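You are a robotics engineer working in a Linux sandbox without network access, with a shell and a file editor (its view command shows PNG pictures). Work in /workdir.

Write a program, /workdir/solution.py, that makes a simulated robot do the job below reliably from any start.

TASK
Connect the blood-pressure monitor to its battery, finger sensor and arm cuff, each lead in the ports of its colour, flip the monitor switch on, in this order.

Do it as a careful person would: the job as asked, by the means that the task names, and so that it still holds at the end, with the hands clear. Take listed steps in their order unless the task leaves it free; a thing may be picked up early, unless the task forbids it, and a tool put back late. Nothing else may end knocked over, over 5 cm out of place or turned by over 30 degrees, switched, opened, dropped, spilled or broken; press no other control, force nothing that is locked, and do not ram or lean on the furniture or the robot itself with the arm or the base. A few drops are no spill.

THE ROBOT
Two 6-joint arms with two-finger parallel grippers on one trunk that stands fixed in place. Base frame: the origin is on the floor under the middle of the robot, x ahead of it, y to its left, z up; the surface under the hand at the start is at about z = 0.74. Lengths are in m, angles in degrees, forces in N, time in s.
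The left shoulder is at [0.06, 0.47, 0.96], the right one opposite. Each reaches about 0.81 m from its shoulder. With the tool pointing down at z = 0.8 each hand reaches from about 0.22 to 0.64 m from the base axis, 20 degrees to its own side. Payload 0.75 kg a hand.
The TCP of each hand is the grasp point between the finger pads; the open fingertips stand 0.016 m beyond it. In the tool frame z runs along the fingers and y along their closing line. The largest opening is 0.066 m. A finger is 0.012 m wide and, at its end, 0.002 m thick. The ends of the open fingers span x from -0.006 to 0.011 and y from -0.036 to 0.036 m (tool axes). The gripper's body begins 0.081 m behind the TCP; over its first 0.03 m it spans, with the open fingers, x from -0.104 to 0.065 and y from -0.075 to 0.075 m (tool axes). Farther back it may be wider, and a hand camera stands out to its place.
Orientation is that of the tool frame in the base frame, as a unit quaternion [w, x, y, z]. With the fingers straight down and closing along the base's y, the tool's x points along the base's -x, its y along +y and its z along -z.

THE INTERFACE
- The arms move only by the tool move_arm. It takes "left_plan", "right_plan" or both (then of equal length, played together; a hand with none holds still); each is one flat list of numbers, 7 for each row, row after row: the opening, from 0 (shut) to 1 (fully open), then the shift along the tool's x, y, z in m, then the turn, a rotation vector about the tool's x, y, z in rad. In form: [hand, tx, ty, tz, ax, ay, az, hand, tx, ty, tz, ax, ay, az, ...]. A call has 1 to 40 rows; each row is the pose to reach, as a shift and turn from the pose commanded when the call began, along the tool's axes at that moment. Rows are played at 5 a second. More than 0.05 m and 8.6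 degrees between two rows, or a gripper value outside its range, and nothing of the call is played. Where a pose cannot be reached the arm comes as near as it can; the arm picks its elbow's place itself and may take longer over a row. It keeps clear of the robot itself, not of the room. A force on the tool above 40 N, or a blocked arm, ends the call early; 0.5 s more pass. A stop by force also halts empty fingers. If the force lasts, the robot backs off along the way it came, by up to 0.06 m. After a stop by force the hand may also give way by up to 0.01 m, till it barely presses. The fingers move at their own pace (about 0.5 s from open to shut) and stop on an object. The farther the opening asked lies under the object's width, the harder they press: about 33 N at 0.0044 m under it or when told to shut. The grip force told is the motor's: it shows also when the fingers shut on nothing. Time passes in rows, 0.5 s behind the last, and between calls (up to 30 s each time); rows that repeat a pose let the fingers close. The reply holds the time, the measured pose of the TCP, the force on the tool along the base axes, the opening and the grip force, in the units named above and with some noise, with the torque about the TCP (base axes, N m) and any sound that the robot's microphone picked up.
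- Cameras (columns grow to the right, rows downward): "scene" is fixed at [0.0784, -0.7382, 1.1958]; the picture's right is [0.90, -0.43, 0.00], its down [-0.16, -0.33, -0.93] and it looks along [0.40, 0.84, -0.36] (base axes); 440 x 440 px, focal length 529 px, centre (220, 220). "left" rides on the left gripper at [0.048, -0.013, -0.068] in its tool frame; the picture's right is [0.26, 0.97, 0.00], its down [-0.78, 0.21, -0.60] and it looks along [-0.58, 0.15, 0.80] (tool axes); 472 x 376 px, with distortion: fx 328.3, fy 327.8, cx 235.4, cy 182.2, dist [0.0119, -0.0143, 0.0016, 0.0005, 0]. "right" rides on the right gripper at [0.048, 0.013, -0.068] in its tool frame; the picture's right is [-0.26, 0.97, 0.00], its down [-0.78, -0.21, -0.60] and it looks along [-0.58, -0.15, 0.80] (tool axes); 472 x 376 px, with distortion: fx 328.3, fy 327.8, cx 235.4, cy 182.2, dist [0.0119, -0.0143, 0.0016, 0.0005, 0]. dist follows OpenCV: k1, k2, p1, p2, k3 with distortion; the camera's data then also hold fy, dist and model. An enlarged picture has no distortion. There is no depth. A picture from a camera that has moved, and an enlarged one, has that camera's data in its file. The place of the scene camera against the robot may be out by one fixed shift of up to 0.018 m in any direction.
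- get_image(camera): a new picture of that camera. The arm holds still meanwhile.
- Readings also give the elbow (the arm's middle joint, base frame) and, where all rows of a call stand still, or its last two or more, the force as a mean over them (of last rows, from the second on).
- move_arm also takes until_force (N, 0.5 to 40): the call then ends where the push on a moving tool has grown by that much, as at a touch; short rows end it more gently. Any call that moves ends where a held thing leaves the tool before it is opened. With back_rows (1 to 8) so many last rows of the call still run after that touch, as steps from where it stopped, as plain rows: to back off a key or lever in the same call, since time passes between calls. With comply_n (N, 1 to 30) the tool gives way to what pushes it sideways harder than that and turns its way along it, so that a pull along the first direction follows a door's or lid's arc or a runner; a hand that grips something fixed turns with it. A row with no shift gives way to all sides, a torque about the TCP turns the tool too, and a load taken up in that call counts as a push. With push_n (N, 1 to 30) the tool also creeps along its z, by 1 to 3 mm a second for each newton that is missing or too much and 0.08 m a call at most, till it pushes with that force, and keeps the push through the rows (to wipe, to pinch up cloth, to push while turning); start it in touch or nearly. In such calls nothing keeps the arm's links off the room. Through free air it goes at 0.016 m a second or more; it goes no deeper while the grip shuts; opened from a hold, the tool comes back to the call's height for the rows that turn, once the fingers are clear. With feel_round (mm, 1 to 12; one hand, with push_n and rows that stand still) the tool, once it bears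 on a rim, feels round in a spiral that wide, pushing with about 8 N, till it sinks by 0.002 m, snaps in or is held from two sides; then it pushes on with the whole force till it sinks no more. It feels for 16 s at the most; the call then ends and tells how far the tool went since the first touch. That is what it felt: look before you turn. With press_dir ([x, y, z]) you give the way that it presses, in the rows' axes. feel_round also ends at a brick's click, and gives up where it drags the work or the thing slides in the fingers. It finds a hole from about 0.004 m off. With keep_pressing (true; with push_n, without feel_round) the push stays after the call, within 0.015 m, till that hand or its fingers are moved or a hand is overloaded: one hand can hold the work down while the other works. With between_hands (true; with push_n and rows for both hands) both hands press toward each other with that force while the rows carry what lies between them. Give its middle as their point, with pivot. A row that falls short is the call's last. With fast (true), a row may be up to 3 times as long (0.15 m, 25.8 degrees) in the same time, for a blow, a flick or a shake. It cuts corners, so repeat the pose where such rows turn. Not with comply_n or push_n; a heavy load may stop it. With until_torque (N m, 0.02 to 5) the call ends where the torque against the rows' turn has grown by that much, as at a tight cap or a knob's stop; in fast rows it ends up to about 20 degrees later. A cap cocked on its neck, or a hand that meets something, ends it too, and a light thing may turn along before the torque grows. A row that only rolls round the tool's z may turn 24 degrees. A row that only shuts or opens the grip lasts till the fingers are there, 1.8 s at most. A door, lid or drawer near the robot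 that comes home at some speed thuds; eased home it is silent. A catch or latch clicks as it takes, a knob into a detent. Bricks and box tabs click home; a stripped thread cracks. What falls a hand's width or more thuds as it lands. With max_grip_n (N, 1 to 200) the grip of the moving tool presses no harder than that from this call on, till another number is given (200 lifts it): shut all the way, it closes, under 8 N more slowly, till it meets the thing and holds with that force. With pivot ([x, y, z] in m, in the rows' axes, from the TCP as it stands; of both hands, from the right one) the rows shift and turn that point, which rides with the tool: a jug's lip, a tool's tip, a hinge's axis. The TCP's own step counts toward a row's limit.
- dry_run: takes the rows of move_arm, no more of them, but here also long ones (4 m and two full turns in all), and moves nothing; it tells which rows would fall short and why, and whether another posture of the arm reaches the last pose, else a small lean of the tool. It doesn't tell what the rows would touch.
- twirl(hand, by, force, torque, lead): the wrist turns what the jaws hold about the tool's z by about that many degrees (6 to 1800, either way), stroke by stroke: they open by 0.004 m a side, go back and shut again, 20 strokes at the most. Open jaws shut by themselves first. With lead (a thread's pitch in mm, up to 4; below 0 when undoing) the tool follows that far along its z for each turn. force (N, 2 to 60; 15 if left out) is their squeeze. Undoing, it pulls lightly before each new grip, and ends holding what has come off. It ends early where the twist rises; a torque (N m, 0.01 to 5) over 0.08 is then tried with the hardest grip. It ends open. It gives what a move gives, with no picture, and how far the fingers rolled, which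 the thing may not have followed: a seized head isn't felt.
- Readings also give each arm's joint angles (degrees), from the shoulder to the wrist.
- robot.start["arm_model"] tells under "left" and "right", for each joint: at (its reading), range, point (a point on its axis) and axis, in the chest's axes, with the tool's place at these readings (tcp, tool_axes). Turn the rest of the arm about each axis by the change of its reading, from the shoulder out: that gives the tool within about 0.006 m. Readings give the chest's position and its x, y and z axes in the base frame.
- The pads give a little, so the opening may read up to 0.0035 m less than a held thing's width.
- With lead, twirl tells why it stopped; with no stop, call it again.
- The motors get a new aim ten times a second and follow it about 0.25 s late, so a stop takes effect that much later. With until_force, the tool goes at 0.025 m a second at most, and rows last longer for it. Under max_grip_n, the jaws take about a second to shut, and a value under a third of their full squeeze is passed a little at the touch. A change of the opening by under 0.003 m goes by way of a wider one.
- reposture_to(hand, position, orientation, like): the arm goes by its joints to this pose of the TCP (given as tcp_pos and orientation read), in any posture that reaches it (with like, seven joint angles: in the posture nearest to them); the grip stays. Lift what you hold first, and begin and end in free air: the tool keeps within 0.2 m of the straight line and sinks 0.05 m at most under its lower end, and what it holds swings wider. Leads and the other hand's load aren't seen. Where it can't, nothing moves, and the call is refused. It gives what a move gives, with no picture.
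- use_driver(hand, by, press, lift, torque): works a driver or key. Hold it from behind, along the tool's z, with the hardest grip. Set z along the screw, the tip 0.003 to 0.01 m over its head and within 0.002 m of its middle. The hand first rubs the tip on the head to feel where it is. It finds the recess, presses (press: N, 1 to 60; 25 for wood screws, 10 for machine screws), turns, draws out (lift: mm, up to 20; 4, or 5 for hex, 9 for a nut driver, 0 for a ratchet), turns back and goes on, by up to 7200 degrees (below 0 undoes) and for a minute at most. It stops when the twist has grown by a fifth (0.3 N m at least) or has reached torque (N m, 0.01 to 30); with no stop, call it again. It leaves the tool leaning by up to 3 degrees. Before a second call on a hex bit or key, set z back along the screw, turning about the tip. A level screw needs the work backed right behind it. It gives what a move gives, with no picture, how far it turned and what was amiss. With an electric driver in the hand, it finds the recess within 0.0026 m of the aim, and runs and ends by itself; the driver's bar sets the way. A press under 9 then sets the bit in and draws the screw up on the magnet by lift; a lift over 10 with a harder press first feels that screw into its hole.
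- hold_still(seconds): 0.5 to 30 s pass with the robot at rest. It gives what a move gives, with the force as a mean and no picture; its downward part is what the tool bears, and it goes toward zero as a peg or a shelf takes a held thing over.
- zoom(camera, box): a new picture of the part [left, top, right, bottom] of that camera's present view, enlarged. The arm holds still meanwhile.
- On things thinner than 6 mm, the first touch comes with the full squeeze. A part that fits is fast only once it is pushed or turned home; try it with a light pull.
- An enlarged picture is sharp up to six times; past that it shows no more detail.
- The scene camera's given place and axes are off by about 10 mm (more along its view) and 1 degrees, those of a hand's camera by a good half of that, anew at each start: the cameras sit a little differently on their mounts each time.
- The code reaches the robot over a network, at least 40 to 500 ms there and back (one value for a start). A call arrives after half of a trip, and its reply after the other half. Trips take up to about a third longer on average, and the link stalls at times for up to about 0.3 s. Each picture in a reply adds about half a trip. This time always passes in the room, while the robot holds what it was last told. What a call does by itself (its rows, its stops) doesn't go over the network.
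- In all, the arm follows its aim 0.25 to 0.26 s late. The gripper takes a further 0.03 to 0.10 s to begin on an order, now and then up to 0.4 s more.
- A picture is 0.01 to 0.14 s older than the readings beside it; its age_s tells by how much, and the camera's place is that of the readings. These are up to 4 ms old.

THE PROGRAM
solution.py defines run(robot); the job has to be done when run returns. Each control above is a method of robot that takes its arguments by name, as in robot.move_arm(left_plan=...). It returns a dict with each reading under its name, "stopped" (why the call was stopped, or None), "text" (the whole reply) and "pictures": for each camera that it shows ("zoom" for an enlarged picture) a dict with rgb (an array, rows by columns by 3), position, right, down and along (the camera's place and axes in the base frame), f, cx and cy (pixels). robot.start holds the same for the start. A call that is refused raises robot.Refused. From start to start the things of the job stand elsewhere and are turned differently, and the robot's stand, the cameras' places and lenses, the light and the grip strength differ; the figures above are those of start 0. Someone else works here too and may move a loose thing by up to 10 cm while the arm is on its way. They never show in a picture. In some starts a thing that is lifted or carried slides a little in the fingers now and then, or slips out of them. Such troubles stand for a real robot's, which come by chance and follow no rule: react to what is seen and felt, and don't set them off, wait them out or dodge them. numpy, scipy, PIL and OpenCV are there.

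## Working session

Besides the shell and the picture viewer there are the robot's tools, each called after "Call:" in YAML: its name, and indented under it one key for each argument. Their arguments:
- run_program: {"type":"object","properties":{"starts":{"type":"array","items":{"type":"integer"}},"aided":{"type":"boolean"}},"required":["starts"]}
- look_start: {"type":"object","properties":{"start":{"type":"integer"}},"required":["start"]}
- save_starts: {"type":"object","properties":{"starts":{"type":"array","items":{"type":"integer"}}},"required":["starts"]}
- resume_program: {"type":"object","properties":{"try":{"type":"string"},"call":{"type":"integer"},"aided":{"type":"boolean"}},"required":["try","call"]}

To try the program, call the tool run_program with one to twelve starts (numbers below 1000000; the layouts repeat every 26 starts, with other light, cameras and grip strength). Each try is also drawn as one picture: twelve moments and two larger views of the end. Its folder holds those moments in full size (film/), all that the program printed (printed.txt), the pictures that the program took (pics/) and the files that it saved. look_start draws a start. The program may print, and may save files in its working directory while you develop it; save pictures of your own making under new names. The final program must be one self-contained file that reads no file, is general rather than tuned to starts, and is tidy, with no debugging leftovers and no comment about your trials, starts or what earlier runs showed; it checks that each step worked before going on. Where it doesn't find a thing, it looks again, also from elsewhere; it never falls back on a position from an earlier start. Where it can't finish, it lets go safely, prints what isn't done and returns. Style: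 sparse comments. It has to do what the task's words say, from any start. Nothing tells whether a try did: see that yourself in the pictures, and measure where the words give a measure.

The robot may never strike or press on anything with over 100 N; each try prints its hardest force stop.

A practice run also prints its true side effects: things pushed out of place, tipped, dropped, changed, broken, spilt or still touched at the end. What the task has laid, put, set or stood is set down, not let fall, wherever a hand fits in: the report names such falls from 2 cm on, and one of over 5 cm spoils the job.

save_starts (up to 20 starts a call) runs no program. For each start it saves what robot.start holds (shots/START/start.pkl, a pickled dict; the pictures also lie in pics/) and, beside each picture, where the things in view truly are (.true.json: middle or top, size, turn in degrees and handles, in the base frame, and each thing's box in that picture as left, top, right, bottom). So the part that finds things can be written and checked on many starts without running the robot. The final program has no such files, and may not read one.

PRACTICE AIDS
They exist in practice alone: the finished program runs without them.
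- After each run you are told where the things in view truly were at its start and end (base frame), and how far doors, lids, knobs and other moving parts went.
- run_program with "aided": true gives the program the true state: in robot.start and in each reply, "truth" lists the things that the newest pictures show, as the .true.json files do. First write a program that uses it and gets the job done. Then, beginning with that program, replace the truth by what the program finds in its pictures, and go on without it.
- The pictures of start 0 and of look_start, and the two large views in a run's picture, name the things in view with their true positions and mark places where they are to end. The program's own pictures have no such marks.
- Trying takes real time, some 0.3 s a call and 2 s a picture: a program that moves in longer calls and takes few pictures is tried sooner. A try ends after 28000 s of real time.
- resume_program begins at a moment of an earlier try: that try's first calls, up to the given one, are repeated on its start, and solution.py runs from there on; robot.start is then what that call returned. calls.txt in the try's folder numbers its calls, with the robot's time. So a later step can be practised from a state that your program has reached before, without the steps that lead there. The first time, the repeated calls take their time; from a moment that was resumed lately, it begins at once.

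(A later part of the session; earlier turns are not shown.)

Call:
run_program:
  starts: [26,28,30,32,36,38,41,42,43,44,46,49]
  aided: true

```text
start 26: the program ran to its end; ended at 683 s after 607 calls; force stops 0; side effects: none; picture: runs/039_start26/film.png
truly, at the start (base frame, m): orange lead middle [0.326, 0.118, 0.748]; orange plug middle [0.47, 0.099, 0.747], turned -110.0 degrees; orange plug middle [0.449, 0.042, 0.747], turned -110.0 degrees; black lead middle [0.262, 0.1, 0.743]; black plug middle [0.348, 0.201, 0.747], turned -54.0 degrees; black plug middle [0.384, 0.152, 0.747], turned -54.0 degrees; blue lead middle [0.319, -0.26, 0.743]; blue plug middle [0.448, -0.22, 0.746], turned -85.0 degrees; blue plug middle [0.453, -0.28, 0.746], turned -85.0 degrees; monitor switch middle [0.57, -0.014, 0.915], turned to -10.0 degrees (shut -10.0, open 10.0); finger sensor middle [0.555, -0.122, 0.798], turned -105.0 degrees; blood-pressure monitor middle [0.6, 0.07, 0.843], turned -90.0 degrees; arm cuff middle [0.593, -0.279, 0.854], turned -91.0 degrees; battery pack middle [0.571, 0.289, 0.808], turned -79.0 degrees; float dome middle [0.425, 0.46, 0.757], turned 90.0 degrees
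truly, at the end (base frame, m): orange lead middle [0.412, -0.098, 0.769]; orange plug middle [0.531, 0.07, 0.785], turned -90.0 degrees; orange plug middle [0.523, -0.278, 0.785], turned -91.0 degrees; black lead middle [0.38, 0.189, 0.759]; black plug middle [0.492, 0.272, 0.784], turned -77.0 degrees; black plug middle [0.521, 0.145, 0.784], turned -90.0 degrees; blue lead middle [0.373, -0.034, 0.763]; blue plug middle [0.523, -0.005, 0.785], turned -90.0 degrees; blue plug middle [0.481, -0.102, 0.785], turned -106.0 degrees; monitor switch middle [0.57, -0.016, 0.915], turned to 10.0 degrees (shut -10.0, open 10.0); arm cuff middle [0.593, -0.279, 0.854], turned -91.0 degrees; finger sensor middle [0.555, -0.122, 0.798], turned -105.0 degrees; battery pack middle [0.571, 0.289, 0.808], turned -79.0 degrees; blood-pressure monitor middle [0.6, 0.07, 0.843], turned -90.0 degrees
truly, parts that move: monitor switch turns from -10 (shut) to 10 (open) degrees: -10 at the start, -10 to 10 on the way, 10 at the end
100 FAILED black plug not gripped cleanly
244 DETOUR True
545 MISS orange
606 taken ALL

start 28: the program ran to its end; ended at 751 s after 618 calls; force stops 10, the hardest at 40 N; side effects: none; picture: runs/039_start28/film.png
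truly, at the start (base frame, m): orange lead middle [0.299, 0.127, 0.744]; orange plug middle [0.438, 0.095, 0.747], turned -114.0 degrees; orange plug middle [0.414, 0.04, 0.747], turned -116.0 degrees; black lead middle [0.326, 0.233, 0.744]; black plug middle [0.46, 0.226, 0.747], turned -103.0 degrees; black plug middle [0.44, 0.169, 0.747], turned -109.0 degrees; blue lead middle [0.28, -0.209, 0.743]; blue plug middle [0.376, -0.115, 0.746], turned -59.0 degrees; blue plug middle [0.407, -0.167, 0.746], turned -59.0 degrees; monitor switch middle [0.556, -0.02, 0.915], turned to -10.0 degrees (shut -10.0, open 10.0); blood-pressure monitor middle [0.585, 0.065, 0.843], turned -89.0 degrees; finger sensor middle [0.546, -0.134, 0.798], turned -91.0 degrees; arm cuff middle [0.568, -0.283, 0.854], turned -95.0 degrees; battery pack middle [0.58, 0.28, 0.808], turned -80.0 degrees
truly, at the end (base frame, m): orange lead middle [0.4, -0.086, 0.764]; orange plug middle [0.519, 0.061, 0.785], turned -88.0 degrees; orange plug middle [0.499, -0.277, 0.785], turned -95.0 degrees; black lead middle [0.398, 0.14, 0.76]; black plug middle [0.502, 0.265, 0.784], turned -78.0 degrees; black plug middle [0.507, 0.135, 0.784], turned -86.0 degrees; blue lead middle [0.362, -0.065, 0.76]; blue plug middle [0.514, -0.014, 0.785], turned -87.0 degrees; blue plug middle [0.468, -0.133, 0.785], turned -91.0 degrees; monitor switch middle [0.562, -0.023, 0.915], turned to 10.0 degrees (shut -10.0, open 10.0); arm cuff middle [0.568, -0.283, 0.854], turned -95.0 degrees; finger sensor middle [0.546, -0.134, 0.798], turned -91.0 degrees; battery pack middle [0.58, 0.28, 0.808], turned -80.0 degrees; control knob middle [0.335, 0.515, 0.749], turned 90.0 degrees; blood-pressure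 monitor middle [0.589, 0.064, 0.843], turned -88.0 degrees; control knob middle [0.335, 0.59, 0.749], turned 90.0 degrees
truly, parts that move: monitor switch turns from -10 (shut) to 10 (open) degrees: -10 at the start, -10 to 10 on the way, 10 at the end
435   SLID 18.5 0.88 0.0
447   SLID 17.5 0.82 3.5
507 MISS orange
513 FAILED orange plug slid in the fingers
617 taken ALL

start 30: the program ran to its end; ended at 789 s after 481 calls; force stops 0; side effects: none; picture: runs/039_start30/film.png
truly, at the start (base frame, m): orange lead middle [0.275, 0.111, 0.744]; orange plug middle [0.416, 0.09, 0.747], turned -110.0 degrees; orange plug middle [0.395, 0.034, 0.747], turned -111.0 degrees; black lead middle [0.285, 0.198, 0.744]; black plug middle [0.404, 0.257, 0.747], turned -77.0 degrees; black plug middle [0.417, 0.2, 0.747], turned -78.0 degrees; blue lead middle [0.268, -0.131, 0.743]; blue plug middle [0.399, -0.162, 0.746], turned -116.0 degrees; blue plug middle [0.373, -0.216, 0.746], turned -116.0 degrees; monitor switch middle [0.545, -0.016, 0.915], turned to -10.0 degrees (shut -10.0, open 10.0); arm cuff middle [0.59, -0.278, 0.854], turned -92.0 degrees; finger sensor middle [0.594, -0.114, 0.798], turned -89.0 degrees; blood-pressure monitor middle [0.577, 0.068, 0.843], turned -91.0 degrees
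truly, at the end (base frame, m): orange lead middle [0.408, -0.085, 0.765]; orange plug middle [0.507, 0.07, 0.785], turned -91.0 degrees; orange plug middle [0.521, -0.275, 0.785], turned -92.0 degrees; black lead middle [0.392, 0.148, 0.762]; black plug middle [0.499, 0.144, 0.785], turned -89.0 degrees; blue lead middle [0.381, -0.072, 0.76]; blue plug middle [0.499, -0.005, 0.785], turned -91.0 degrees; blue plug middle [0.523, -0.117, 0.785], turned -89.0 degrees; monitor switch middle [0.546, -0.017, 0.915], turned to 10.0 degrees (shut -10.0, open 10.0); arm cuff middle [0.59, -0.278, 0.854], turned -92.0 degrees; float dome middle [0.425, 0.46, 0.757], turned 90.0 degrees; battery pack middle [0.572, 0.292, 0.808], turned -76.0 degrees; blood-pressure monitor middle [0.577, 0.068, 0.843], turned -91.0 degrees; finger sensor middle [0.6, -0.115, 0.798], turned -89.0 degrees
truly, parts that move: monitor switch turns from -10 (shut) to 10 (open) degrees: -10 at the start, -10 to 10 on the way, 10 at the end
309   SLID 4.0 0.75 5.2
480 taken ALL

start 32: the program ran to its end; ended at 588 s after 493 calls; force stops 0; side effects: none; picture: runs/039_start32/film.png
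truly, at the start (base frame, m): orange lead middle [0.279, 0.009, 0.744]; orange plug middle [0.419, 0.04, 0.747], turned -86.0 degrees; orange plug middle [0.418, -0.019, 0.747], turned -92.0 degrees; black lead middle [0.287, 0.118, 0.744]; black plug middle [0.398, 0.188, 0.747], turned -67.0 degrees; black plug middle [0.421, 0.132, 0.747], turned -71.0 degrees; blue lead middle [0.317, -0.25, 0.743]; blue plug middle [0.412, -0.155, 0.746], turned -58.0 degrees; blue plug middle [0.444, -0.206, 0.746], turned -58.0 degrees; monitor switch middle [0.56, -0.005, 0.915], turned to -10.0 degrees (shut -10.0, open 10.0); blood-pressure monitor middle [0.585, 0.081, 0.843], turned -87.0 degrees; finger sensor middle [0.577, -0.112, 0.798], turned -93.0 degrees
truly, at the end (base frame, m): orange lead middle [0.413, -0.078, 0.762]; orange plug middle [0.516, 0.077, 0.785], turned -86.0 degrees; orange plug middle [0.524, -0.269, 0.785], turned -95.0 degrees; black lead middle [0.403, 0.154, 0.76]; black plug middle [0.514, 0.278, 0.785], turned -79.0 degrees; black plug middle [0.5, 0.15, 0.784], turned -85.0 degrees; blue lead middle [0.377, -0.054, 0.759]; blue plug middle [0.512, 0.001, 0.785], turned -87.0 degrees; blue plug middle [0.5, -0.108, 0.785], turned -94.0 degrees; monitor switch middle [0.56, -0.006, 0.915], turned to 10.0 degrees (shut -10.0, open 10.0); arm cuff middle [0.593, -0.275, 0.854], turned -94.0 degrees; battery pack middle [0.592, 0.292, 0.808], turned -80.0 degrees; blood-pressure monitor middle [0.585, 0.081, 0.843], turned -87.0 degrees; finger sensor middle [0.577, -0.112, 0.798], turned -93.0 degrees
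truly, parts that move: monitor switch turns from -10 (shut) to 10 (open) degrees: -10 at the start, -10 to 10 on the way, 10 at the end
492 taken ALL

start 36: the program ran to its end; ended at 592 s after 511 calls; force stops 0; side effects: none; picture: runs/039_start36/film.png
truly, at the start (base frame, m): orange lead middle [0.318, 0.038, 0.743]; orange plug middle [0.46, 0.025, 0.747], turned -107.0 degrees; orange plug middle [0.442, -0.032, 0.747], turned -107.0 degrees; black lead middle [0.289, 0.187, 0.743]; black plug middle [0.402, 0.255, 0.747], turned -72.0 degrees; black plug middle [0.421, 0.198, 0.747], turned -72.0 degrees; blue lead middle [0.29, -0.233, 0.743]; blue plug middle [0.425, -0.231, 0.746], turned -102.0 degrees; blue plug middle [0.413, -0.29, 0.746], turned -102.0 degrees; monitor switch middle [0.562, -0.022, 0.915], turned to -10.0 degrees (shut -10.0, open 10.0); arm cuff middle [0.576, -0.279, 0.854], turned -102.0 degrees; blood-pressure monitor middle [0.59, 0.063, 0.843], turned -89.0 degrees; finger sensor middle [0.577, -0.119, 0.798], turned -88.0 degrees; battery pack middle [0.572, 0.261, 0.808], turned -96.0 degrees
truly, at the end (base frame, m): orange lead middle [0.395, -0.092, 0.761]; orange plug middle [0.521, 0.062, 0.785], turned -89.0 degrees; orange plug middle [0.508, -0.265, 0.785], turned -102.0 degrees; black lead middle [0.373, 0.206, 0.759]; black plug middle [0.492, 0.269, 0.785], turned -94.0 degrees; black plug middle [0.51, 0.137, 0.785], turned -89.0 degrees; blue lead middle [0.377, -0.07, 0.761]; blue plug middle [0.514, -0.013, 0.785], turned -89.0 degrees; monitor switch middle [0.562, -0.023, 0.915], turned to 10.0 degrees (shut -10.0, open 10.0); arm cuff middle [0.576, -0.279,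 0.854], turned -102.0 degrees; battery pack middle [0.572, 0.261, 0.808], turned -96.0 degrees; finger sensor middle [0.577, -0.119, 0.798], turned -88.0 degrees; blood-pressure monitor middle [0.59, 0.063, 0.843], turned -89.0 degrees
truly, parts that move: monitor switch turns from -10 (shut) to 10 (open) degrees: -10 at the start, -10 to 10 on the way, 10 at the end
103 MISS black
110 FAILED black plug slid in the fingers
510 taken ALL

start 38: the program ran to its end; ended at 610 s after 522 calls; force stops 0; side effects: none; picture: runs/039_start38/film.png
truly, at the start (base frame, m): orange lead middle [0.308, -0.015, 0.743]; orange plug middle [0.43, 0.059, 0.747], turned -71.0 degrees; orange plug middle [0.449, 0.002, 0.747], turned -71.0 degrees; black lead middle [0.295, 0.13, 0.743]; black plug middle [0.423, 0.165, 0.747], turned -88.0 degrees; black plug middle [0.425, 0.105, 0.747], turned -88.0 degrees; blue lead middle [0.31, -0.203, 0.743]; blue plug middle [0.426, -0.135, 0.746], turned -73.0 degrees; blue plug middle [0.444, -0.192, 0.746], turned -73.0 degrees; monitor switch middle [0.57, -0.014, 0.915], turned to -10.0 degrees (shut -10.0, open 10.0); arm cuff middle [0.577, -0.287, 0.854], turned -97.0 degrees; finger sensor middle [0.573, -0.119, 0.798], turned -96.0 degrees; blood-pressure monitor middle [0.6, 0.07, 0.843], turned -90.0 degrees
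truly, at the end (base frame, m): orange lead middle [0.308, -0.015, 0.743]; orange plug middle [0.43, 0.059, 0.747], turned -71.0 degrees; orange plug middle [0.449, 0.002, 0.747], turned -71.0 degrees; black lead middle [0.298, 0.142, 0.743]; black plug middle [0.427, 0.168, 0.747], turned -101.0 degrees; black plug middle [0.426, 0.093, 0.747], turned -92.0 degrees; blue lead middle [0.31, -0.203, 0.743]; blue plug middle [0.426, -0.135, 0.746], turned -73.0 degrees; blue plug middle [0.444, -0.192, 0.746], turned -73.0 degrees; monitor switch middle [0.57, -0.014, 0.915], turned to -10.0 degrees (shut -10.0, open 10.0); arm cuff middle [0.577, -0.287, 0.854], turned -97.0 degrees; battery pack middle [0.585, 0.277, 0.808], turned -85.0 degrees; finger sensor middle [0.573, -0.119, 0.798], turned -96.0 degrees; blood-pressure monitor middle [0.6, 0.07, 0.843], turned -90.0 degrees
truly, parts that move: monitor switch turns from -10 (shut) to 10 (open) degrees: -10 at the start, -10 to -10 on the way, -10 at the end
Not done: black lead to the battery, blue lead to the finger sensor, orange lead to the arm cuff, monitor switch (the black lead would not go in)
 53 MISS black
 60 FAILED black plug not clear in the fingers
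 92 MISS black
 99 FAILED black plug not clear in the fingers
133 MISS black
140 FAILED black plug not clear in the fingers
174 MISS black
181 FAILED black plug not clear in the fingers
215 MISS black
222 FAILED black plug not clear in the fingers
254 MISS black
261 FAILED black plug not clear in the fingers
296 MISS black
303 FAILED black plug not clear in the fingers
339 MISS black
346 FAILED black plug not clear in the fingers
382 MISS black
389 FAILED black plug not clear in the fingers
425 MISS black
432 FAILED black plug not clear in the fingers
468 MISS black
475 FAILED black plug not clear in the fingers
512 MISS black
519 FAILED black plug not clear in the fingers

start 41: the program ran to its end; ended at 611 s after 528 calls; force stops 0; side effects: none; picture: runs/039_start41/film.png
truly, at the start (base frame, m): orange lead middle [0.279, -0.052, 0.745]; orange plug middle [0.394, 0.03, 0.747], turned -67.0 degrees; orange plug middle [0.419, -0.023, 0.747], turned -68.0 degrees; black lead middle [0.283, 0.166, 0.743]; black plug middle [0.396, 0.235, 0.747], turned -72.0 degrees; black plug middle [0.415, 0.178, 0.747], turned -72.0 degrees; blue lead middle [0.321, -0.145, 0.743]; blue plug middle [0.443, -0.203, 0.746], turned -129.0 degrees; blue plug middle [0.405, -0.25, 0.746], turned -129.0 degrees; monitor switch middle [0.57, -0.014, 0.915], turned to -10.0 degrees (shut -10.0, open 10.0); arm cuff middle [0.586, -0.297, 0.854], turned -97.0 degrees; finger sensor middle [0.585, -0.124, 0.798], turned -93.0 degrees; blood-pressure monitor middle [0.6, 0.07, 0.843], turned -90.0 degrees
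truly, at the end (base frame, m): orange lead middle [0.412, -0.101, 0.766]; orange plug middle [0.531, 0.07, 0.785], turned -90.0 degrees; orange plug middle [0.518, -0.288, 0.785], turned -98.0 degrees; black lead middle [0.393, 0.206, 0.759]; black plug middle [0.521, 0.279, 0.785], turned -89.0 degrees; black plug middle [0.521, 0.145, 0.785], turned -90.0 degrees; blue lead middle [0.385, -0.06, 0.761]; blue plug middle [0.523, -0.005, 0.785], turned -90.0 degrees; blue plug middle [0.508, -0.119, 0.785], turned -93.0 degrees; monitor switch middle [0.57, -0.016, 0.915], turned to 10.0 degrees (shut -10.0, open 10.0); arm cuff middle [0.587, -0.297, 0.854], turned -97.0 degrees; finger sensor middle [0.585, -0.124, 0.798], turned -93.0 degrees; battery pack middle [0.6, 0.28, 0.808], turned -90.0 degrees; blood-pressure monitor middle [0.6, 0.07, 0.843], turned -90.0 degrees
truly, parts that move: monitor switch turns from -10 (shut) to 10 (open) degrees: -10 at the start, -10 to 10 on the way, 10 at the end
440 FAILED orange plug not clear in the fingers
527 taken ALL

start 42: the program ran to its end; ended at 682 s after 499 calls; force stops 0; side effects: none; picture: runs/039_start42/film.png
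truly, at the start (base frame, m): orange lead middle [0.301, -0.05, 0.743]; orange plug middle [0.442, -0.032, 0.747], turned -95.0 degrees; orange plug middle [0.437, -0.092, 0.747], turned -95.0 degrees; black lead middle [0.271, 0.168, 0.743]; black plug middle [0.374, 0.251, 0.747], turned -64.0 degrees; black plug middle [0.4, 0.198, 0.747], turned -64.0 degrees; blue lead middle [0.283, -0.19, 0.743]; blue plug middle [0.415, -0.162, 0.746], turned -91.0 degrees; blue plug middle [0.414, -0.222, 0.746], turned -91.0 degrees; monitor switch middle [0.57, -0.014, 0.915], turned to -10.0 degrees (shut -10.0, open 10.0); blood-pressure monitor middle [0.6, 0.07, 0.843], turned -90.0 degrees; battery pack middle [0.573, 0.271, 0.808], turned -91.0 degrees; finger sensor middle [0.567, -0.116, 0.798], turned -100.0 degrees; float dome middle [0.425, 0.46, 0.757], turned 90.0 degrees
truly, at the end (base frame, m): orange lead middle [0.404, -0.088, 0.764]; orange plug middle [0.531, 0.07, 0.785], turned -90.0 degrees; orange plug middle [0.517, -0.262, 0.785], turned -98.0 degrees; black lead middle [0.379, 0.205, 0.759]; black plug middle [0.493, 0.271, 0.785], turned -89.0 degrees; black plug middle [0.521, 0.145, 0.785], turned -90.0 degrees; blue lead middle [0.377, -0.042, 0.761]; blue plug middle [0.522, -0.005, 0.785], turned -90.0 degrees; blue plug middle [0.491, -0.103, 0.785], turned -100.0 degrees; monitor switch middle [0.57, -0.016, 0.915], turned to 10.0 degrees (shut -10.0, open 10.0); arm cuff middle [0.586, -0.27, 0.854], turned -97.0 degrees; battery pack middle [0.573, 0.271, 0.808], turned -91.0 degrees; float dome middle [0.425, 0.46, 0.757], turned 90.0 degrees; finger sensor middle [0.567, -0.116, 0.798], turned -100.0 degrees; blood-pressure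 monitor middle [0.6, 0.07, 0.843], turned -90.0 degrees
truly, parts that move: monitor switch turns from -10 (shut) to 10 (open) degrees: -10 at the start, -10 to 10 on the way, 10 at the end
498 taken ALL

start 43: the program ran to its end; ended at 744 s after 510 calls; force stops 5, the hardest at 49 N; side effects: none; picture: runs/039_start43/film.png
truly, at the start (base frame, m): orange lead middle [0.321, 0.015, 0.743]; orange plug middle [0.462, 0.035, 0.747], turned -94.0 degrees; orange plug middle [0.458, -0.025, 0.747], turned -94.0 degrees; black lead middle [0.262, 0.184, 0.743]; black plug middle [0.388, 0.225, 0.747], turned -85.0 degrees; black plug middle [0.393, 0.166, 0.747], turned -85.0 degrees; blue lead middle [0.32, -0.244, 0.743]; blue plug middle [0.44, -0.183, 0.746], turned -76.0 degrees; blue plug middle [0.454, -0.241, 0.746], turned -76.0 degrees; monitor switch middle [0.552, -0.016, 0.915], turned to -10.0 degrees (shut -10.0, open 10.0); arm cuff middle [0.581, -0.287, 0.854], turned -103.0 degrees; blood-pressure monitor middle [0.588, 0.065, 0.843], turned -94.0 degrees; finger sensor middle [0.586, -0.126, 0.798], turned -93.0 degrees; battery pack middle [0.558, 0.282, 0.808], turned -92.0 degrees
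truly, at the end (base frame, m): orange lead middle [0.268, -0.196, 0.745]; orange plug middle [0.348, -0.306, 0.748], turned -143.0 degrees; orange plug middle [0.38, -0.246, 0.748], turned -106.0 degrees; black lead middle [0.269, 0.115, 0.743]; black plug middle [0.389, 0.225, 0.747], turned -69.0 degrees; black plug middle [0.401, 0.004, 0.747], turned -114.0 degrees; blue lead middle [0.324, -0.251, 0.743]; blue plug middle [0.44, -0.183, 0.746], turned -76.0 degrees; blue plug middle [0.456, -0.239, 0.747], turned -67.0 degrees; monitor switch middle [0.568, -0.01, 0.915], turned to -10.0 degrees (shut -10.0, open 10.0); battery pack middle [0.558, 0.282, 0.808], turned -92.0 degrees; arm cuff middle [0.581, -0.287, 0.854], turned -103.0 degrees; float dome middle [0.425, 0.46, 0.757], turned 90.0 degrees; control knob middle [0.335, 0.515, 0.749], turned 90.0 degrees; finger sensor middle [0.594, -0.114, 0.798], turned -101.0 degrees; blood-pressure monitor middle [0.599, 0.075, 0.843], turned -91.0 degrees
truly, parts that move: monitor switch turns from -10 (shut) to 10 (open) degrees: -10 at the start, -10 to -10 on the way, -10 at the end
Not done: black lead to the battery, blue lead to the finger sensor, orange lead to the arm cuff, monitor switch (the black lead would not go in)
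136 FAILED black plug not found
201 FAILED black plug not found
221 FAILED black plug not found
257 FAILED black port not seen
304 FAILED black port not seen
356 FAILED black port not seen
394 FAILED black stopped on the way
422 FAILED black stopped on the way
450 FAILED black stopped on the way
478 FAILED black stopped on the way
507 FAILED black stopped on the way

start 44: the program ran to its end; ended at 655 s after 609 calls; force stops 0; side effects: none; picture: runs/039_start44/film.png
truly, at the start (base frame, m): orange lead middle [0.304, 0.089, 0.743]; orange plug middle [0.439, 0.045, 0.747], turned -120.0 degrees; orange plug middle [0.409, -0.007, 0.747], turned -120.0 degrees; black lead middle [0.277, 0.27, 0.743]; black plug middle [0.408, 0.251, 0.747], turned -111.0 degrees; black plug middle [0.386, 0.195, 0.747], turned -111.0 degrees; blue lead middle [0.277, -0.253, 0.743]; blue plug middle [0.369, -0.154, 0.746], turned -56.0 degrees; blue plug middle [0.402, -0.203, 0.746], turned -56.0 degrees; monitor switch middle [0.57, -0.014, 0.915], turned to -10.0 degrees (shut -10.0, open 10.0); blood-pressure monitor middle [0.6, 0.07, 0.843], turned -90.0 degrees; arm cuff middle [0.581, -0.284, 0.854], turned -94.0 degrees; finger sensor middle [0.585, -0.128, 0.798], turned -90.0 degrees; battery pack middle [0.565, 0.291, 0.808], turned -84.0 degrees; float dome middle [0.425, 0.46, 0.757], turned 90.0 degrees
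truly, at the end (base frame, m): orange lead middle [0.408, -0.099, 0.763]; orange plug middle [0.53, 0.07, 0.785], turned -90.0 degrees; orange plug middle [0.512, -0.28, 0.785], turned -93.0 degrees; black lead middle [0.375, 0.205, 0.759]; black plug middle [0.486, 0.281, 0.784], turned -82.0 degrees; black plug middle [0.52, 0.145, 0.784], turned -90.0 degrees; blue lead middle [0.385, -0.068, 0.76]; blue plug middle [0.523, -0.005, 0.785], turned -90.0 degrees; blue plug middle [0.507, -0.129, 0.785], turned -90.0 degrees; monitor switch middle [0.57, -0.016, 0.915], turned to 10.0 degrees (shut -10.0, open 10.0); arm cuff middle [0.581, -0.284, 0.854], turned -94.0 degrees; battery pack middle [0.565, 0.291, 0.808], turned -84.0 degrees; float dome middle [0.425, 0.46, 0.757], turned 90.0 degrees; control knob middle [0.335, 0.515, 0.749], turned 90.0 degrees; finger sensor middle [0.585, -0.129, 0.798], turned -90.0 degrees; blood-pressure monitor middle [0.6, 0.07, 0.843], turned -90.0 degrees
truly, parts that move: monitor switch turns from -10 (shut) to 10 (open) degrees: -10 at the start, -10 to 10 on the way, 10 at the end
163 MISS black
170 FAILED black plug not clear in the fingers
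316 MISS blue
608 taken ALL

start 46: the program ran to its end; ended at 596 s after 538 calls; force stops 0; side effects: none; picture: runs/039_start46/film.png
truly, at the start (base frame, m): orange lead middle [0.304, -0.08, 0.743]; orange plug middle [0.405, 0.021, 0.747], turned -57.0 degrees; orange plug middle [0.437, -0.03, 0.747], turned -57.0 degrees; black lead middle [0.276, 0.145, 0.743]; black plug middle [0.393, 0.207, 0.747], turned -75.0 degrees; black plug middle [0.409, 0.149, 0.747], turned -75.0 degrees; blue lead middle [0.279, -0.248, 0.743]; blue plug middle [0.411, -0.222, 0.746], turned -91.0 degrees; blue plug middle [0.41, -0.281, 0.746], turned -91.0 degrees; monitor switch middle [0.547, -0.026, 0.915], turned to -10.0 degrees (shut -10.0, open 10.0); blood-pressure monitor middle [0.584, 0.055, 0.843], turned -95.0 degrees; finger sensor middle [0.583, -0.139, 0.798], turned -87.0 degrees; arm cuff middle [0.6, -0.28, 0.854], turned -90.0 degrees; battery pack middle [0.6, 0.28, 0.808], turned -90.0 degrees; float dome middle [0.425, 0.46, 0.757], turned 90.0 degrees
truly, at the end (base frame, m): orange lead middle [0.409, -0.108, 0.764]; orange plug middle [0.516, 0.061, 0.785], turned -95.0 degrees; orange plug middle [0.531, -0.28, 0.785], turned -91.0 degrees; black lead middle [0.388, 0.208, 0.76]; black plug middle [0.521, 0.279, 0.785], turned -89.0 degrees; black plug middle [0.511, 0.137, 0.785], turned -95.0 degrees; blue lead middle [0.374, -0.083, 0.76]; blue plug middle [0.501, -0.013, 0.785], turned -94.0 degrees; blue plug middle [0.505, -0.144, 0.785], turned -87.0 degrees; monitor switch middle [0.547, -0.027, 0.915], turned to 10.0 degrees (shut -10.0, open 10.0); float dome middle [0.425, 0.46, 0.757], turned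 90.0 degrees; arm cuff middle [0.6, -0.28, 0.854], turned -90.0 degrees; finger sensor middle [0.583, -0.139, 0.798], turned -87.0 degrees; control knob middle [0.335, 0.515, 0.749], turned 90.0 degrees; battery pack middle [0.6, 0.28, 0.808], turned -90.0 degrees; blood-pressure monitor middle [0.584, 0.055, 0.843], turned -95.0 degrees
truly, parts that move: monitor switch turns from -10 (shut) to 10 (open) degrees: -10 at the start, -10 to 10 on the way, 10 at the end
365   SLID 10.0 0.84 0.0
537 taken ALL

start 49: the program ran to its end; ended at 684 s after 514 calls; force stops 0; side effects: none; picture: runs/039_start49/film.png
truly, at the start (base frame, m): orange lead middle [0.307, -0.055, 0.743]; orange plug middle [0.449, -0.046, 0.747], turned -99.0 degrees; orange plug middle [0.44, -0.105, 0.747], turned -99.0 degrees; black lead middle [0.269, 0.185, 0.743]; black plug middle [0.399, 0.205, 0.747], turned -94.0 degrees; black plug middle [0.395, 0.145, 0.747], turned -94.0 degrees; blue lead middle [0.277, -0.247, 0.743]; blue plug middle [0.379, -0.159, 0.746], turned -62.0 degrees; blue plug middle [0.407, -0.212, 0.746], turned -62.0 degrees; monitor switch middle [0.544, -0.011, 0.915], turned to -10.0 degrees (shut -10.0, open 10.0); blood-pressure monitor middle [0.576, 0.073, 0.843], turned -92.0 degrees; arm cuff middle [0.583, -0.277, 0.854], turned -89.0 degrees; battery pack middle [0.588, 0.287, 0.808], turned -86.0 degrees; finger sensor middle [0.589, -0.117, 0.798], turned -95.0 degrees
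truly, at the end (base frame, m): orange lead middle [0.4, -0.101, 0.762]; orange plug middle [0.507, 0.075, 0.785], turned -91.0 degrees; orange plug middle [0.513, -0.278, 0.785], turned -89.0 degrees; black lead middle [0.376, 0.209, 0.76]; black plug middle [0.508, 0.28, 0.785], turned -85.0 degrees; black plug middle [0.5, 0.15, 0.785], turned -92.0 degrees; blue lead middle [0.375, -0.058, 0.761]; blue plug middle [0.497, 0.0, 0.785], turned -92.0 degrees; blue plug middle [0.513, -0.11, 0.785], turned -96.0 degrees; monitor switch middle [0.544, -0.011, 0.915], turned to -10.0 degrees (shut -10.0, open 10.0); arm cuff middle [0.583, -0.277, 0.854], turned -89.0 degrees; float dome middle [0.425, 0.46, 0.757], turned 90.0 degrees; battery pack middle [0.588, 0.287, 0.808], turned -86.0 degrees; blood-pressure monitor middle [0.576, 0.073, 0.843], turned -92.0 degrees; control knob middle [0.335, 0.515, 0.749], turned 90.0 degrees; finger sensor middle [0.589, -0.117, 0.798], turned -95.0 degrees
truly, parts that move: monitor switch turns from -10 (shut) to 10 (open) degrees: -10 at the start, -10 to -10 on the way, -10 at the end
513 taken ALL
```

```bash
cd /workdir; tail -5 runs/039_start49/notes.txt; echo; head -48 runs/039_start38/notes.txt | cut -c1-200; cat dev/v3.py
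```

```text
500   push 5 23.0 [ 0.   0.5 -1.2] [-20.6  -8.7  10.3] 
501   push 5 25.4 [ 0.   0.5 -1. ] [-20.6  -8.3  10. ] 
502   push 5 27.6 [ 0.   0.5 -1.2] [-20.6  -8.1   9.1] heard: snap
513 rocker (array([539.8,  -6.9, 917. ]), array([ 7.2, -8.3, 56.2]), np.float64(0.005896413698640384))
513 taken ALL

  9 mismatch [[535.2  -6.5 785. ]
 [543.8  13.3 785. ]]
 18 black (1.0, [530, 283, 783]) (1.0, [556, 152, 782]) (0.42, [475, 169, 845]) (0.98, [544, 159, 773]) (0.53, [573, 238, 790]) (0.51, [614, -157, 731]) (0.45, [543, -54, 844]) (0.65, [561, -404, 790]
 18 blue (0.98, [556, 1, 774]) (0.99, [540, 4, 781]) (0.99, [521, -107, 778])
 18 orange (0.97, [554, 81, 770]) (0.99, [525, -276, 778])
 20 loose orange 0.03 ([420, 58, 747], 22) ([443, 2, 747], 21)
 20 stow [430.6  84.5] [433.5 -55.2]
 20 == black
 22 loose black 0.14 ([423, 168, 747], 5) ([429, 108, 747], 4)
 22 cover 0.0
 27 port [529.1 152.4 787.8] [57.2  3.3  1. ] 1.0
 29 track [0.4 0.7 0.3] 1.0 [0. 0. 0.]
 31 track [ 0.  -0.8 -0.4] 1.0 [0. 0. 0.]
 33 track [-0.1 -0.6 -0.2] 1.0 [0. 0. 0.]
 35 track [-0.1 -0.4 -0.3] 1.0 [ 0.2 -2.4 -1. ]
 38 plugs ([424, 112, 747], 4) ([406, 161, 756], 24)
 39 plug [-8.9  4.2 91.7] [-40.6   0.6  40.5] 68 [ 0.   2.7 -9.6]
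 42 plug [13.3 -1.8 33.4] [-40.8  -0.3  40.2] 51 [-7.9 11.4  6.5]
 46 plug [ 5.  -0.9 11.1] [-40.6  -0.   40.4] 61 [-5.3  8.4  6.8]
 46 lying [ 5.  -0.  11.1] 44.9 0
 49 held [  4.    0.3 -11. ] 44.7 33 0.0 12.4
 51 held [  4.2   0.3 -11.1] 44.8 30 0.0 12.4
 51 track [ 0.  -0.5 -0.9] 0.0 [ 0.2 -2.3 -1.1]
 53 held [  4.1   0.3 -11. ] 44.8 25 0.0 12.4
 53 MISS black
 60 FAILED black plug not clear in the fingers
 60 == black
 64 loose black 0.14 ([424, 168, 747], 0) ([429, 109, 747], 5)
 64 cover 0.0
 69 port [528.1 153.7 787.8] [57.2  3.3  1.2] 1.0
 71 track [ 1.5 -0.5  0.1] 1.0 [ 0.2 -2.3 -1.1]
 73 track [-0.  -0.9 -0.2] 1.0 [ 0.2 -2.3 -1.1]
 75 track [-0.1 -0.5 -0.3] 1.0 [ 0.2 -2.3 -1.1]
 77 track [-0.2 -0.6 -0.1] 1.0 [ 0.2 -2.3 -0.8]
 80 plugs ([422, 113, 748], 5) ([403, 159, 757], 19)
 81 plug [-8.4  4.5 90.2] [-40.7   0.4  40.4] 66 [ 0.5  2.  -9.6]
 84 plug [11.5 -1.8 33.2] [-40.6   0.2  40.4] 57 [-7.6 11.2  6.8]
 87 plug [ 4.5 -0.1 11.5] [-40.7   0.3  40.3] 61 [-9.  12.7  8.1]
 87 lying [ 4.5 -0.  11.5] 44.7 0
 90 held [  4.9   0.3 -11.4] 44.3 31 0.0 13.0
 92 held [  5.    0.2 -11.4] 44.2 29 0.0 13.0
 92 MISS black
 99 FAILED black plug not clear in the fingers
 99 == black
103 loose black 0.14 ([424, 167, 747], 0) ([430, 107, 747], 5)
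103 cover 0.0
108 port [528.4 153.7 788. ] [57.2  3.4  1.2] 1.0
110 track [ 1.  -0.6  0.2] 1.0 [ 0.2 -2.4 -0.7]
from off import *
ims=[];lab=[]
for a in sys.argv[3:]:
    run,I=a.split(':'); Z={i:v for i,n,kw,r,v in loadrec(run) if v}
    for i in eval('['+I+']'): ims.append(bright(Z[i])); lab.append(f'{run[9:]}:{i}')
mont(ims,int(sys.argv[1]),'m.png',float(sys.argv[2]),labels=lab)
```

```bash
cd /workdir; sed -n 1,279p dev/lib_vision.py
```

```text
def sample(image, uv):
    return map_coordinates(image, [uv[..., 1], uv[..., 0]], order=1, mode="nearest")


def inside(view, uv, margin=3):
    h, w = view.rgb.shape[:2]
    return (uv[..., 0] > margin) & (uv[..., 0] < w - 1 - margin) & (uv[..., 1] > margin) & (uv[..., 1] < h - 1 - margin)


def soften(r, strongly):
    """Residuals reshaped so that stray edges weigh little."""
    return np.sign(r) * np.sqrt(np.log1p(r * r) if strongly else 2 * np.hypot(1, r) - 2)


def falling_edges(image, uv, normals, span):
    """Where the image falls most steeply along each normal, and how steeply."""
    s = np.arange(-span, span + 0.01, 0.25)
    profiles = sample(image, uv[:, None] + normals[:, None] * s[None, :, None])
    slope = -4 * gaussian_filter1d(profiles, 3, axis=1, order=1, mode="nearest")
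    best = (slope * (1 - 0.4 * (s / span) ** 2)).argmax(1)
    return uv + normals * s[best][:, None], slope[np.arange(len(uv)), best]


def outward(view, points, tangents, away):
    uv = view.pixels(points)
    t = unit(view.pixels(points + 1e-4 * tangents) - uv)
    n = np.c_[t[:, 1], -t[:, 0]]
    return uv, n * np.sign(((view.pixels(points + 1e-4 * away) - uv) * n).sum(1))[:, None]


def seek(view, image, hidden, outline, centre, reach):
    """The ray to an outline's middle, after shifting the outline to where it fits the picture best."""
    scale = view.f / np.linalg.norm(centre - view.p)
    uv, normals = outward(view, *outline)
    r = np.arange(-reach, reach + 1e-4, 0.0006)
    shifts = np.stack(np.meshgrid(r, r), -1).reshape(-1, 1, 2)
    within, beyond = (uv + scale * (shifts + d * normals) for d in (-0.0009, 0.0009))
    seen = inside(view, beyond) & (sample(hidden, beyond) < 0.5) & (sample(hidden, within) < 0.5)
    step = np.tanh((sample(image, within) - sample(image, beyond)) / 0.3)
    best = ((step * seen).sum(1) / (seen.sum(1) + 0.2 * len(uv))).argmax()
    return unit(view.rays(view.pixels(centre) + scale * shifts[best])[0])


def finger_corners(gap, side):
    """Outline of a fingertip in the tool frame: outer edge, tip, inner edge."""
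    c = np.array([[11.9, 8.2, 0.4], [8.8, 1.75, 15.4], [8.6, 0.0, 15.4], [-1.0, -0.1, 15.1], [-8.2, 1.9, -4.9]]) * 1e-3
    c[:, 1] = side * (c[:, 1] + gap / 2)
    return c


def finger_outline(gap):
    points, tangents, away = [], [], []
    for side in (-1, 1):
        c = finger_corners(gap, side)
        for a, b in ((c[0], c[1]), (c[2], c[3]), (c[3], c[4])):
            p = a + (b - a) * np.linspace(0.12, 0.88, 10)[:, None]
            points.append(p)
            tangents.append(np.tile(unit(b - a), (10, 1)))
            away.append(p - (c[0] + c[4]) / 2)
    return np.vstack(points), np.vstack(tangents), np.vstack(away)


def fit_mount(view, gap):
    """The camera's true place on the gripper, from the fingertips in a view given in the tool frame."""
    grey = cv2.GaussianBlur(view.rgb.astype(np.float32).mean(2), (0, 0), 1.0)
    points, tangents, away = finger_outline(gap)
    _, normals = outward(view, points, tangents, away)
    r = np.arange(-0.021, 0.022, 0.0015)
    shifts = np.stack(np.meshgrid(r, r, r), -1).reshape(-1, 3)
    C = (points[::2] - shifts[:, None] - view.p) @ view.R
    uv = C[..., :2] / C[..., 2:] * view.f + view.K[:2, 2]
    log = np.log(grey + 10)
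    contrast = np.clip(sample(log, uv + 4 * normals[::2]) - sample(log, uv - 4 * normals[::2]), -0.7, 0.7)
    x = np.r_[shifts[contrast.mean(1).argmax()], 0, 0, 0]

    def placed(x):
        return view.moved(rot(x[3:]), x[:3])

    for span in (8, 4, 3):
        uv, normals = outward(placed(x), points, tangents, away)
        edges, steep = falling_edges(-grey, uv, normals, span)
        ok = steep > 0.4 * np.median(steep)
        fit = least_squares(lambda x: np.r_[((placed(x).pixels(points) - edges) * normals).sum(1) * ok / 0.3,
                                            x[:3] / 0.007, x[3:] / 0.007], x, loss="soft_l1", x_scale=1e-3)
        x = fit.x
    return placed(x), float(np.mean(ok & (np.abs(fit.fun[:len(ok)]) < 2)))


# Radius of the body, radius and length of the pin.
PLUGS = {"black": (0.007, 0.00275, 0.0095), "blue": (0.0065, 0.00175, 0.014), "orange": (0.0075, 0.0032, 0.030)}
HALF_BODY = 0.013


def tint(view, colour):
    """About 1 on the colour, about 0 on the bare table."""
    rgb = cv2.GaussianBlur(view.rgb.astype(np.float32), (0, 0), 0.7) / view.white
    r, g, b = rgb[..., 0], rgb[..., 1], rgb[..., 2]
    if colour == "blue":
        return (b - r) / (b + r + 0.15) / 0.6
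    if colour == "orange":
        return (r - b) / (b + r + 0.15) / 0.7
    top = rgb.max(2)
    small = cv2.resize(top, None, fx=0.125, fy=0.125, interpolation=cv2.INTER_AREA)
    size = int(view.f / 200) * 2 + 5
    level = cv2.morphologyEx(small, cv2.MORPH_CLOSE, np.ones((size, size), np.uint8))
    level = cv2.resize(cv2.blur(level, (3, 3)), top.shape[::-1])
    return (1 - top / np.maximum(level, 0.4)) / 0.7 - np.clip(2 * (top - rgb.min(2)) / (top + 0.2) - 0.5, 0, 1)


def other_colours(view, colour):
    return np.any([tint(view, c) > 0.45 for c in ("blue", "orange") if c != colour], axis=0).astype(np.float32)


def covered(view, colour):
    """Where the fingers or a lead of another colour hide the scene."""
    return np.maximum(view.finger_mask(), cv2.dilate(other_colours(view, colour), np.ones((3, 3), np.uint8)))


def across(axis):
    side = unit(np.cross(UP, axis))
    return side, np.cross(axis, side)


def plug_outline(view, colour, centre, axis):
    """Points on the silhouette of a plug's body, with tangents and outward directions."""
    radius = PLUGS[colour][0]
    eye = view.p - centre
    along = eye @ axis
    toward = unit(eye - along * axis)
    side = np.cross(axis, toward)
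    graze = np.arccos(min(radius / np.linalg.norm(eye - along * axis), 0.99))
    points, tangents, away = [], [], []
    for sign in (-1, 1):
        out = np.cos(graze) * toward + sign * np.sin(graze) * side
        for s in np.linspace(-0.85, 0.85, 10) * HALF_BODY:
            points.append(centre + s * axis + radius * out)
            tangents.append(axis)
            away.append(out)
    for end in (-1, 1):
        faces_eye = end * along > HALF_BODY
        arc = np.linspace(graze + 0.1, 2 * np.pi - graze - 0.1, 14) if faces_eye else np.linspace(-graze + 0.1, graze - 0.1, 14)
        for a in arc:
            out = np.cos(a) * toward + np.sin(a) * side
            if faces_eye and abs(np.sin(a)) * radius < (0.0045 if end < 0 else PLUGS[colour][1] + 0.0005):
                continue
            points.append(centre + end * HALF_BODY * axis + radius * out)
            tangents.append(np.cross(axis, out))
            away.append(end * axis)
    return np.array(points), np.array(tangents), np.array(away)


def fit_plug(view, colour, centre, axis):
    """Refine a plug's middle and axis on the edges of its body; also gives the share of edges that fit."""
    image, hidden = tint(view, colour), covered(view, colour)
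    guess = centre
    for span in (0.004, 0.002, 0.001, 0.001):
        scale = view.f / np.linalg.norm(centre - view.p)
        points, tangents, away = plug_outline(view, colour, centre, axis)
        uv, normals = outward(view, points, tangents, away)
        edges, steep = falling_edges(image, uv, normals, max(span * scale, 2))
        seen = inside(view, uv) & (sample(hidden, uv) + sample(hidden, edges) < 0.5)
        ok = seen & (steep > 0.05) & (sample(image, edges - normals * max(2, 0.001 * scale)) > 0.55)
        if ok.sum() < 8:
            return centre, axis, 0.0
        turns, local = np.array(across(axis)), points - centre

        def misfit(x):
            R = rot(x[3:] @ turns)
            off = ((view.pixels(centre + x[:3] + local @ R.T) - edges) * normals).sum(1)[ok]
            return np.r_[soften(off / max(0.0001 * scale, 0.3), False), (centre + x[:3] - guess) / 0.02,
                         (R @ axis)[2] / 0.05, x[4] / 0.3]

        fit = least_squares(misfit, np.zeros(5), x_scale=[1e-3] * 3 + [0.05] * 2, max_nfev=15)
        centre, axis = centre + fit.x[:3], rot(fit.x[3:] @ turns) @ axis
    return centre, axis, float((np.abs(fit.fun[:ok.sum()]) < soften(2.5, False)).sum() / max(seen.sum(), 0.6 * len(seen)))


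def plug_template(colour, from_behind):
    """Spots (along, sideways) round a lying plug, and the weight of its colour at each."""
    radius = PLUGS[colour][0]
    body = [(s, t, 1 / 15) for s in np.linspace(-0.009, 0.009, 5) for t in (-0.004, 0, 0.004)]
    tail = [(s, 0, 0.12) for s in (-0.018, -0.023, -0.028, -0.033)]
    flank = [(s, t * (radius + 0.005), -0.1) for s in np.linspace(-0.012, 0.012, 4) for t in (-1, 1)]
    neck = [(s, t * 0.008, -0.08) for s in (-0.024, 0.022) for t in (-1, 1)]
    nose = [(s, 0, -0.03 if from_behind else -0.12) for s in (0.024, 0.028, 0.032, 0.036)]
    return np.array(body + tail + flank + neck + nose)


def find_plugs(view, colour, about=None):
    """Plugs lying on the table in a whole picture: (score, middle, axis), best first."""
    radius = PLUGS[colour][0]
    crossed = covered(view, colour) - view.finger_mask()
    image = np.clip(tint(view, colour) * 2 - 0.5, 0, 1) * (1 - covered(view, colour))
    thick = cv2.distanceTransform((image + crossed > 0.5).astype(np.uint8), cv2.DIST_L2, 5)
    v, u = np.nonzero((thick > 3) & (cv2.dilate(image, np.ones((5, 5), np.uint8)) > 0.5))
    if not len(u):
        return []
    spots = view.on_level(np.c_[u, v], TABLE + radius)
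    size = thick[v, u] * ((spots - view.p) @ view.R[:, 2]) / view.f / radius
    spots = spots[(size > 0.6) & (size < 1.6) & (spots[:, 0] > 0.16) & (spots[:, 0] < 0.56) & (np.abs(spots[:, 1] - 0.02) < 0.41)]
    spots = np.unique(np.round(spots / 0.0015), axis=0) * 0.0015
    if not len(spots):
        return []
    template = plug_template(colour, about is not None)
    yaws = np.radians(np.arange(0, 360, 7.5)) if about is None else about + np.radians(np.arange(-30, 31, 5))
    scores = []
    for yaw in yaws:
        offsets = template[:, :1] * heading(yaw) + template[:, 1:2] * heading(yaw + np.pi / 2)
        uv = view.pixels(spots[:, None] + offsets).reshape(len(spots), -1, 2)
        scores.append(sample(image, uv) @ template[:, 2] + 0.6 * sample(crossed, uv) @ np.maximum(template[:, 2], 0))
    scores, found, tried, taken = np.array(scores), [], [], []
    for i in np.argsort(-scores.max(0)):
        score = float(scores[:, i].max())
        if score < 1.0 or len(tried) > 7:
            break
        if any(np.linalg.norm(spots[i] - c) < 0.012 for c in tried):
            continue
        tried.append(spots[i])
        centre, axis, share = fit_plug(view, colour, spots[i], heading(yaws[scores[:, i].argmax()]))
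        new = all(np.linalg.norm(spots[i] - spot) > 0.028 and np.linalg.norm(np.cross(centre - f[1], unit(centre - view.p))) > 0.011
                  for spot, f in zip(taken, found))
        if new and score + share > 2.05 and abs(centre[2] - TABLE) < 0.03:
            taken.append(spots[i])
            found.append((score + share, centre, axis))
    return sorted(found, key=lambda f: -f[0])


def edge_field(view, scale):
    """Edge directions as doubled angles, of size near 1 on the crest of any clear edge."""
    log = cv2.GaussianBlur(np.log(view.rgb.astype(np.float32) + 14), (0, 0), 0.00013 * scale)
    field = ((cv2.Sobel(log, -1, 1, 0) + 1j * cv2.Sobel(log, -1, 0, 1)) ** 2).sum(2)
    size, window = np.abs(field), 2 * int(0.0005 * scale) + 1
    return field / (cv2.dilate(size, np.ones((window, window))) + 4 * np.median(size))


def crest(field, uv, normals):
    return (sample(field, uv) * (normals[..., 0] - 1j * normals[..., 1]) ** 2).real


def plug_edges(view, colour, centre, axis):
    """Points on a plug's rims and flanks as they show from behind, with tangents and outward directions."""
    radius, eye = PLUGS[colour][0], view.p - centre
    toward = unit(eye - (eye @ axis) * axis)
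    graze = np.arccos(min(radius / (eye @ toward), 0.9))
    half = np.linspace(-1, 1, 16)
    # Angle round the axis, place along it and radius: front rim, rear rim, the sleeve's foot and its mouth, then flanks.
    arcs = [(graze * np.linspace(-1, 1, 24), HALF_BODY, radius), (2.3 * np.linspace(-1, 1, 32), -HALF_BODY, radius),
            (1.6 * half, -0.0148, 0.00415), (1.5 * half[::2] + 0.1, -0.025, 0.0029), (1.3 * half[::2] + 0.09, -0.0252, 0.00205)]
    lines = [(k * graze, 0.011 * half[::2], radius) for k in (-1, 1)]
    lines += [(k * 1.6, -0.021 + 0.0035 * half[::3], 0.0034 + 0.00042 * half[::3]) for k in (-1, 1)]
    a, s, r = np.hstack([np.broadcast_arrays(*part) for part in arcs + lines])[..., None]
    out = np.cos(a) * toward + np.sin(a) * np.cross(axis, toward)
    tangents = np.where(np.arange(len(a))[:, None] < 88, np.cross(axis, out), axis)
    return centre + s * axis + r * out, tangents, out


def snap_plug(view, field, colour, centre, axis, guess, slack):
    """Draw a guess onto the nearest edges, held near the expected middle and axis; also gives how well it fits."""
    (c, n), (side, top), sight = guess, across(axis), unit(centre - view.p)
    scale, s = view.f / np.linalg.norm(centre - view.p), np.linspace(-1, 1, 21)
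    known = block_diag([side, np.cross(sight, side), sight], np.eye(2)) / slack[:, None]
    for span in (0.0008, 0.0006, 0.0004, 0.0004, 0.0003):
        points, tangents, away = plug_edges(view, colour, c, n)
        uv, normals = outward(view, points, tangents, away)
        crests = crest(field, uv[:, None] + normals[:, None] * (s * span * scale)[:, None], normals[:, None])
        k = (crests * (1 - 0.4 * s ** 2)).argmax(1)
        weight = np.clip(crests[np.arange(len(k)), k], 0, 1) ** 0.5 * (np.abs(s[k]) < 1)
        moves = [*np.eye(3), np.cross(points - c, side), np.cross(top, points - c)]
        J = np.array([((view.pixels(points + 1e-4 * m) - uv) * normals).sum(1) for m in moves]).T / 1e-4 / scale
        x, back = np.zeros(5), known @ np.r_[centre - c, (axis - n) @ top, (axis - n) @ side]
        for _ in range(5):
            w = weight / np.hypot(0.00012, J @ x - s[k] * span)
            x = np.linalg.lstsq(np.vstack([J * w[:, None], known]), np.r_[s[k] * span * w, back], rcond=None)[0]
        c, n = c + x[:3], rot(x[4] * top - x[3] * side) @ n
    return c, n, crest(field, *outward(view, *plug_edges(view, colour, c, n))).mean()
```

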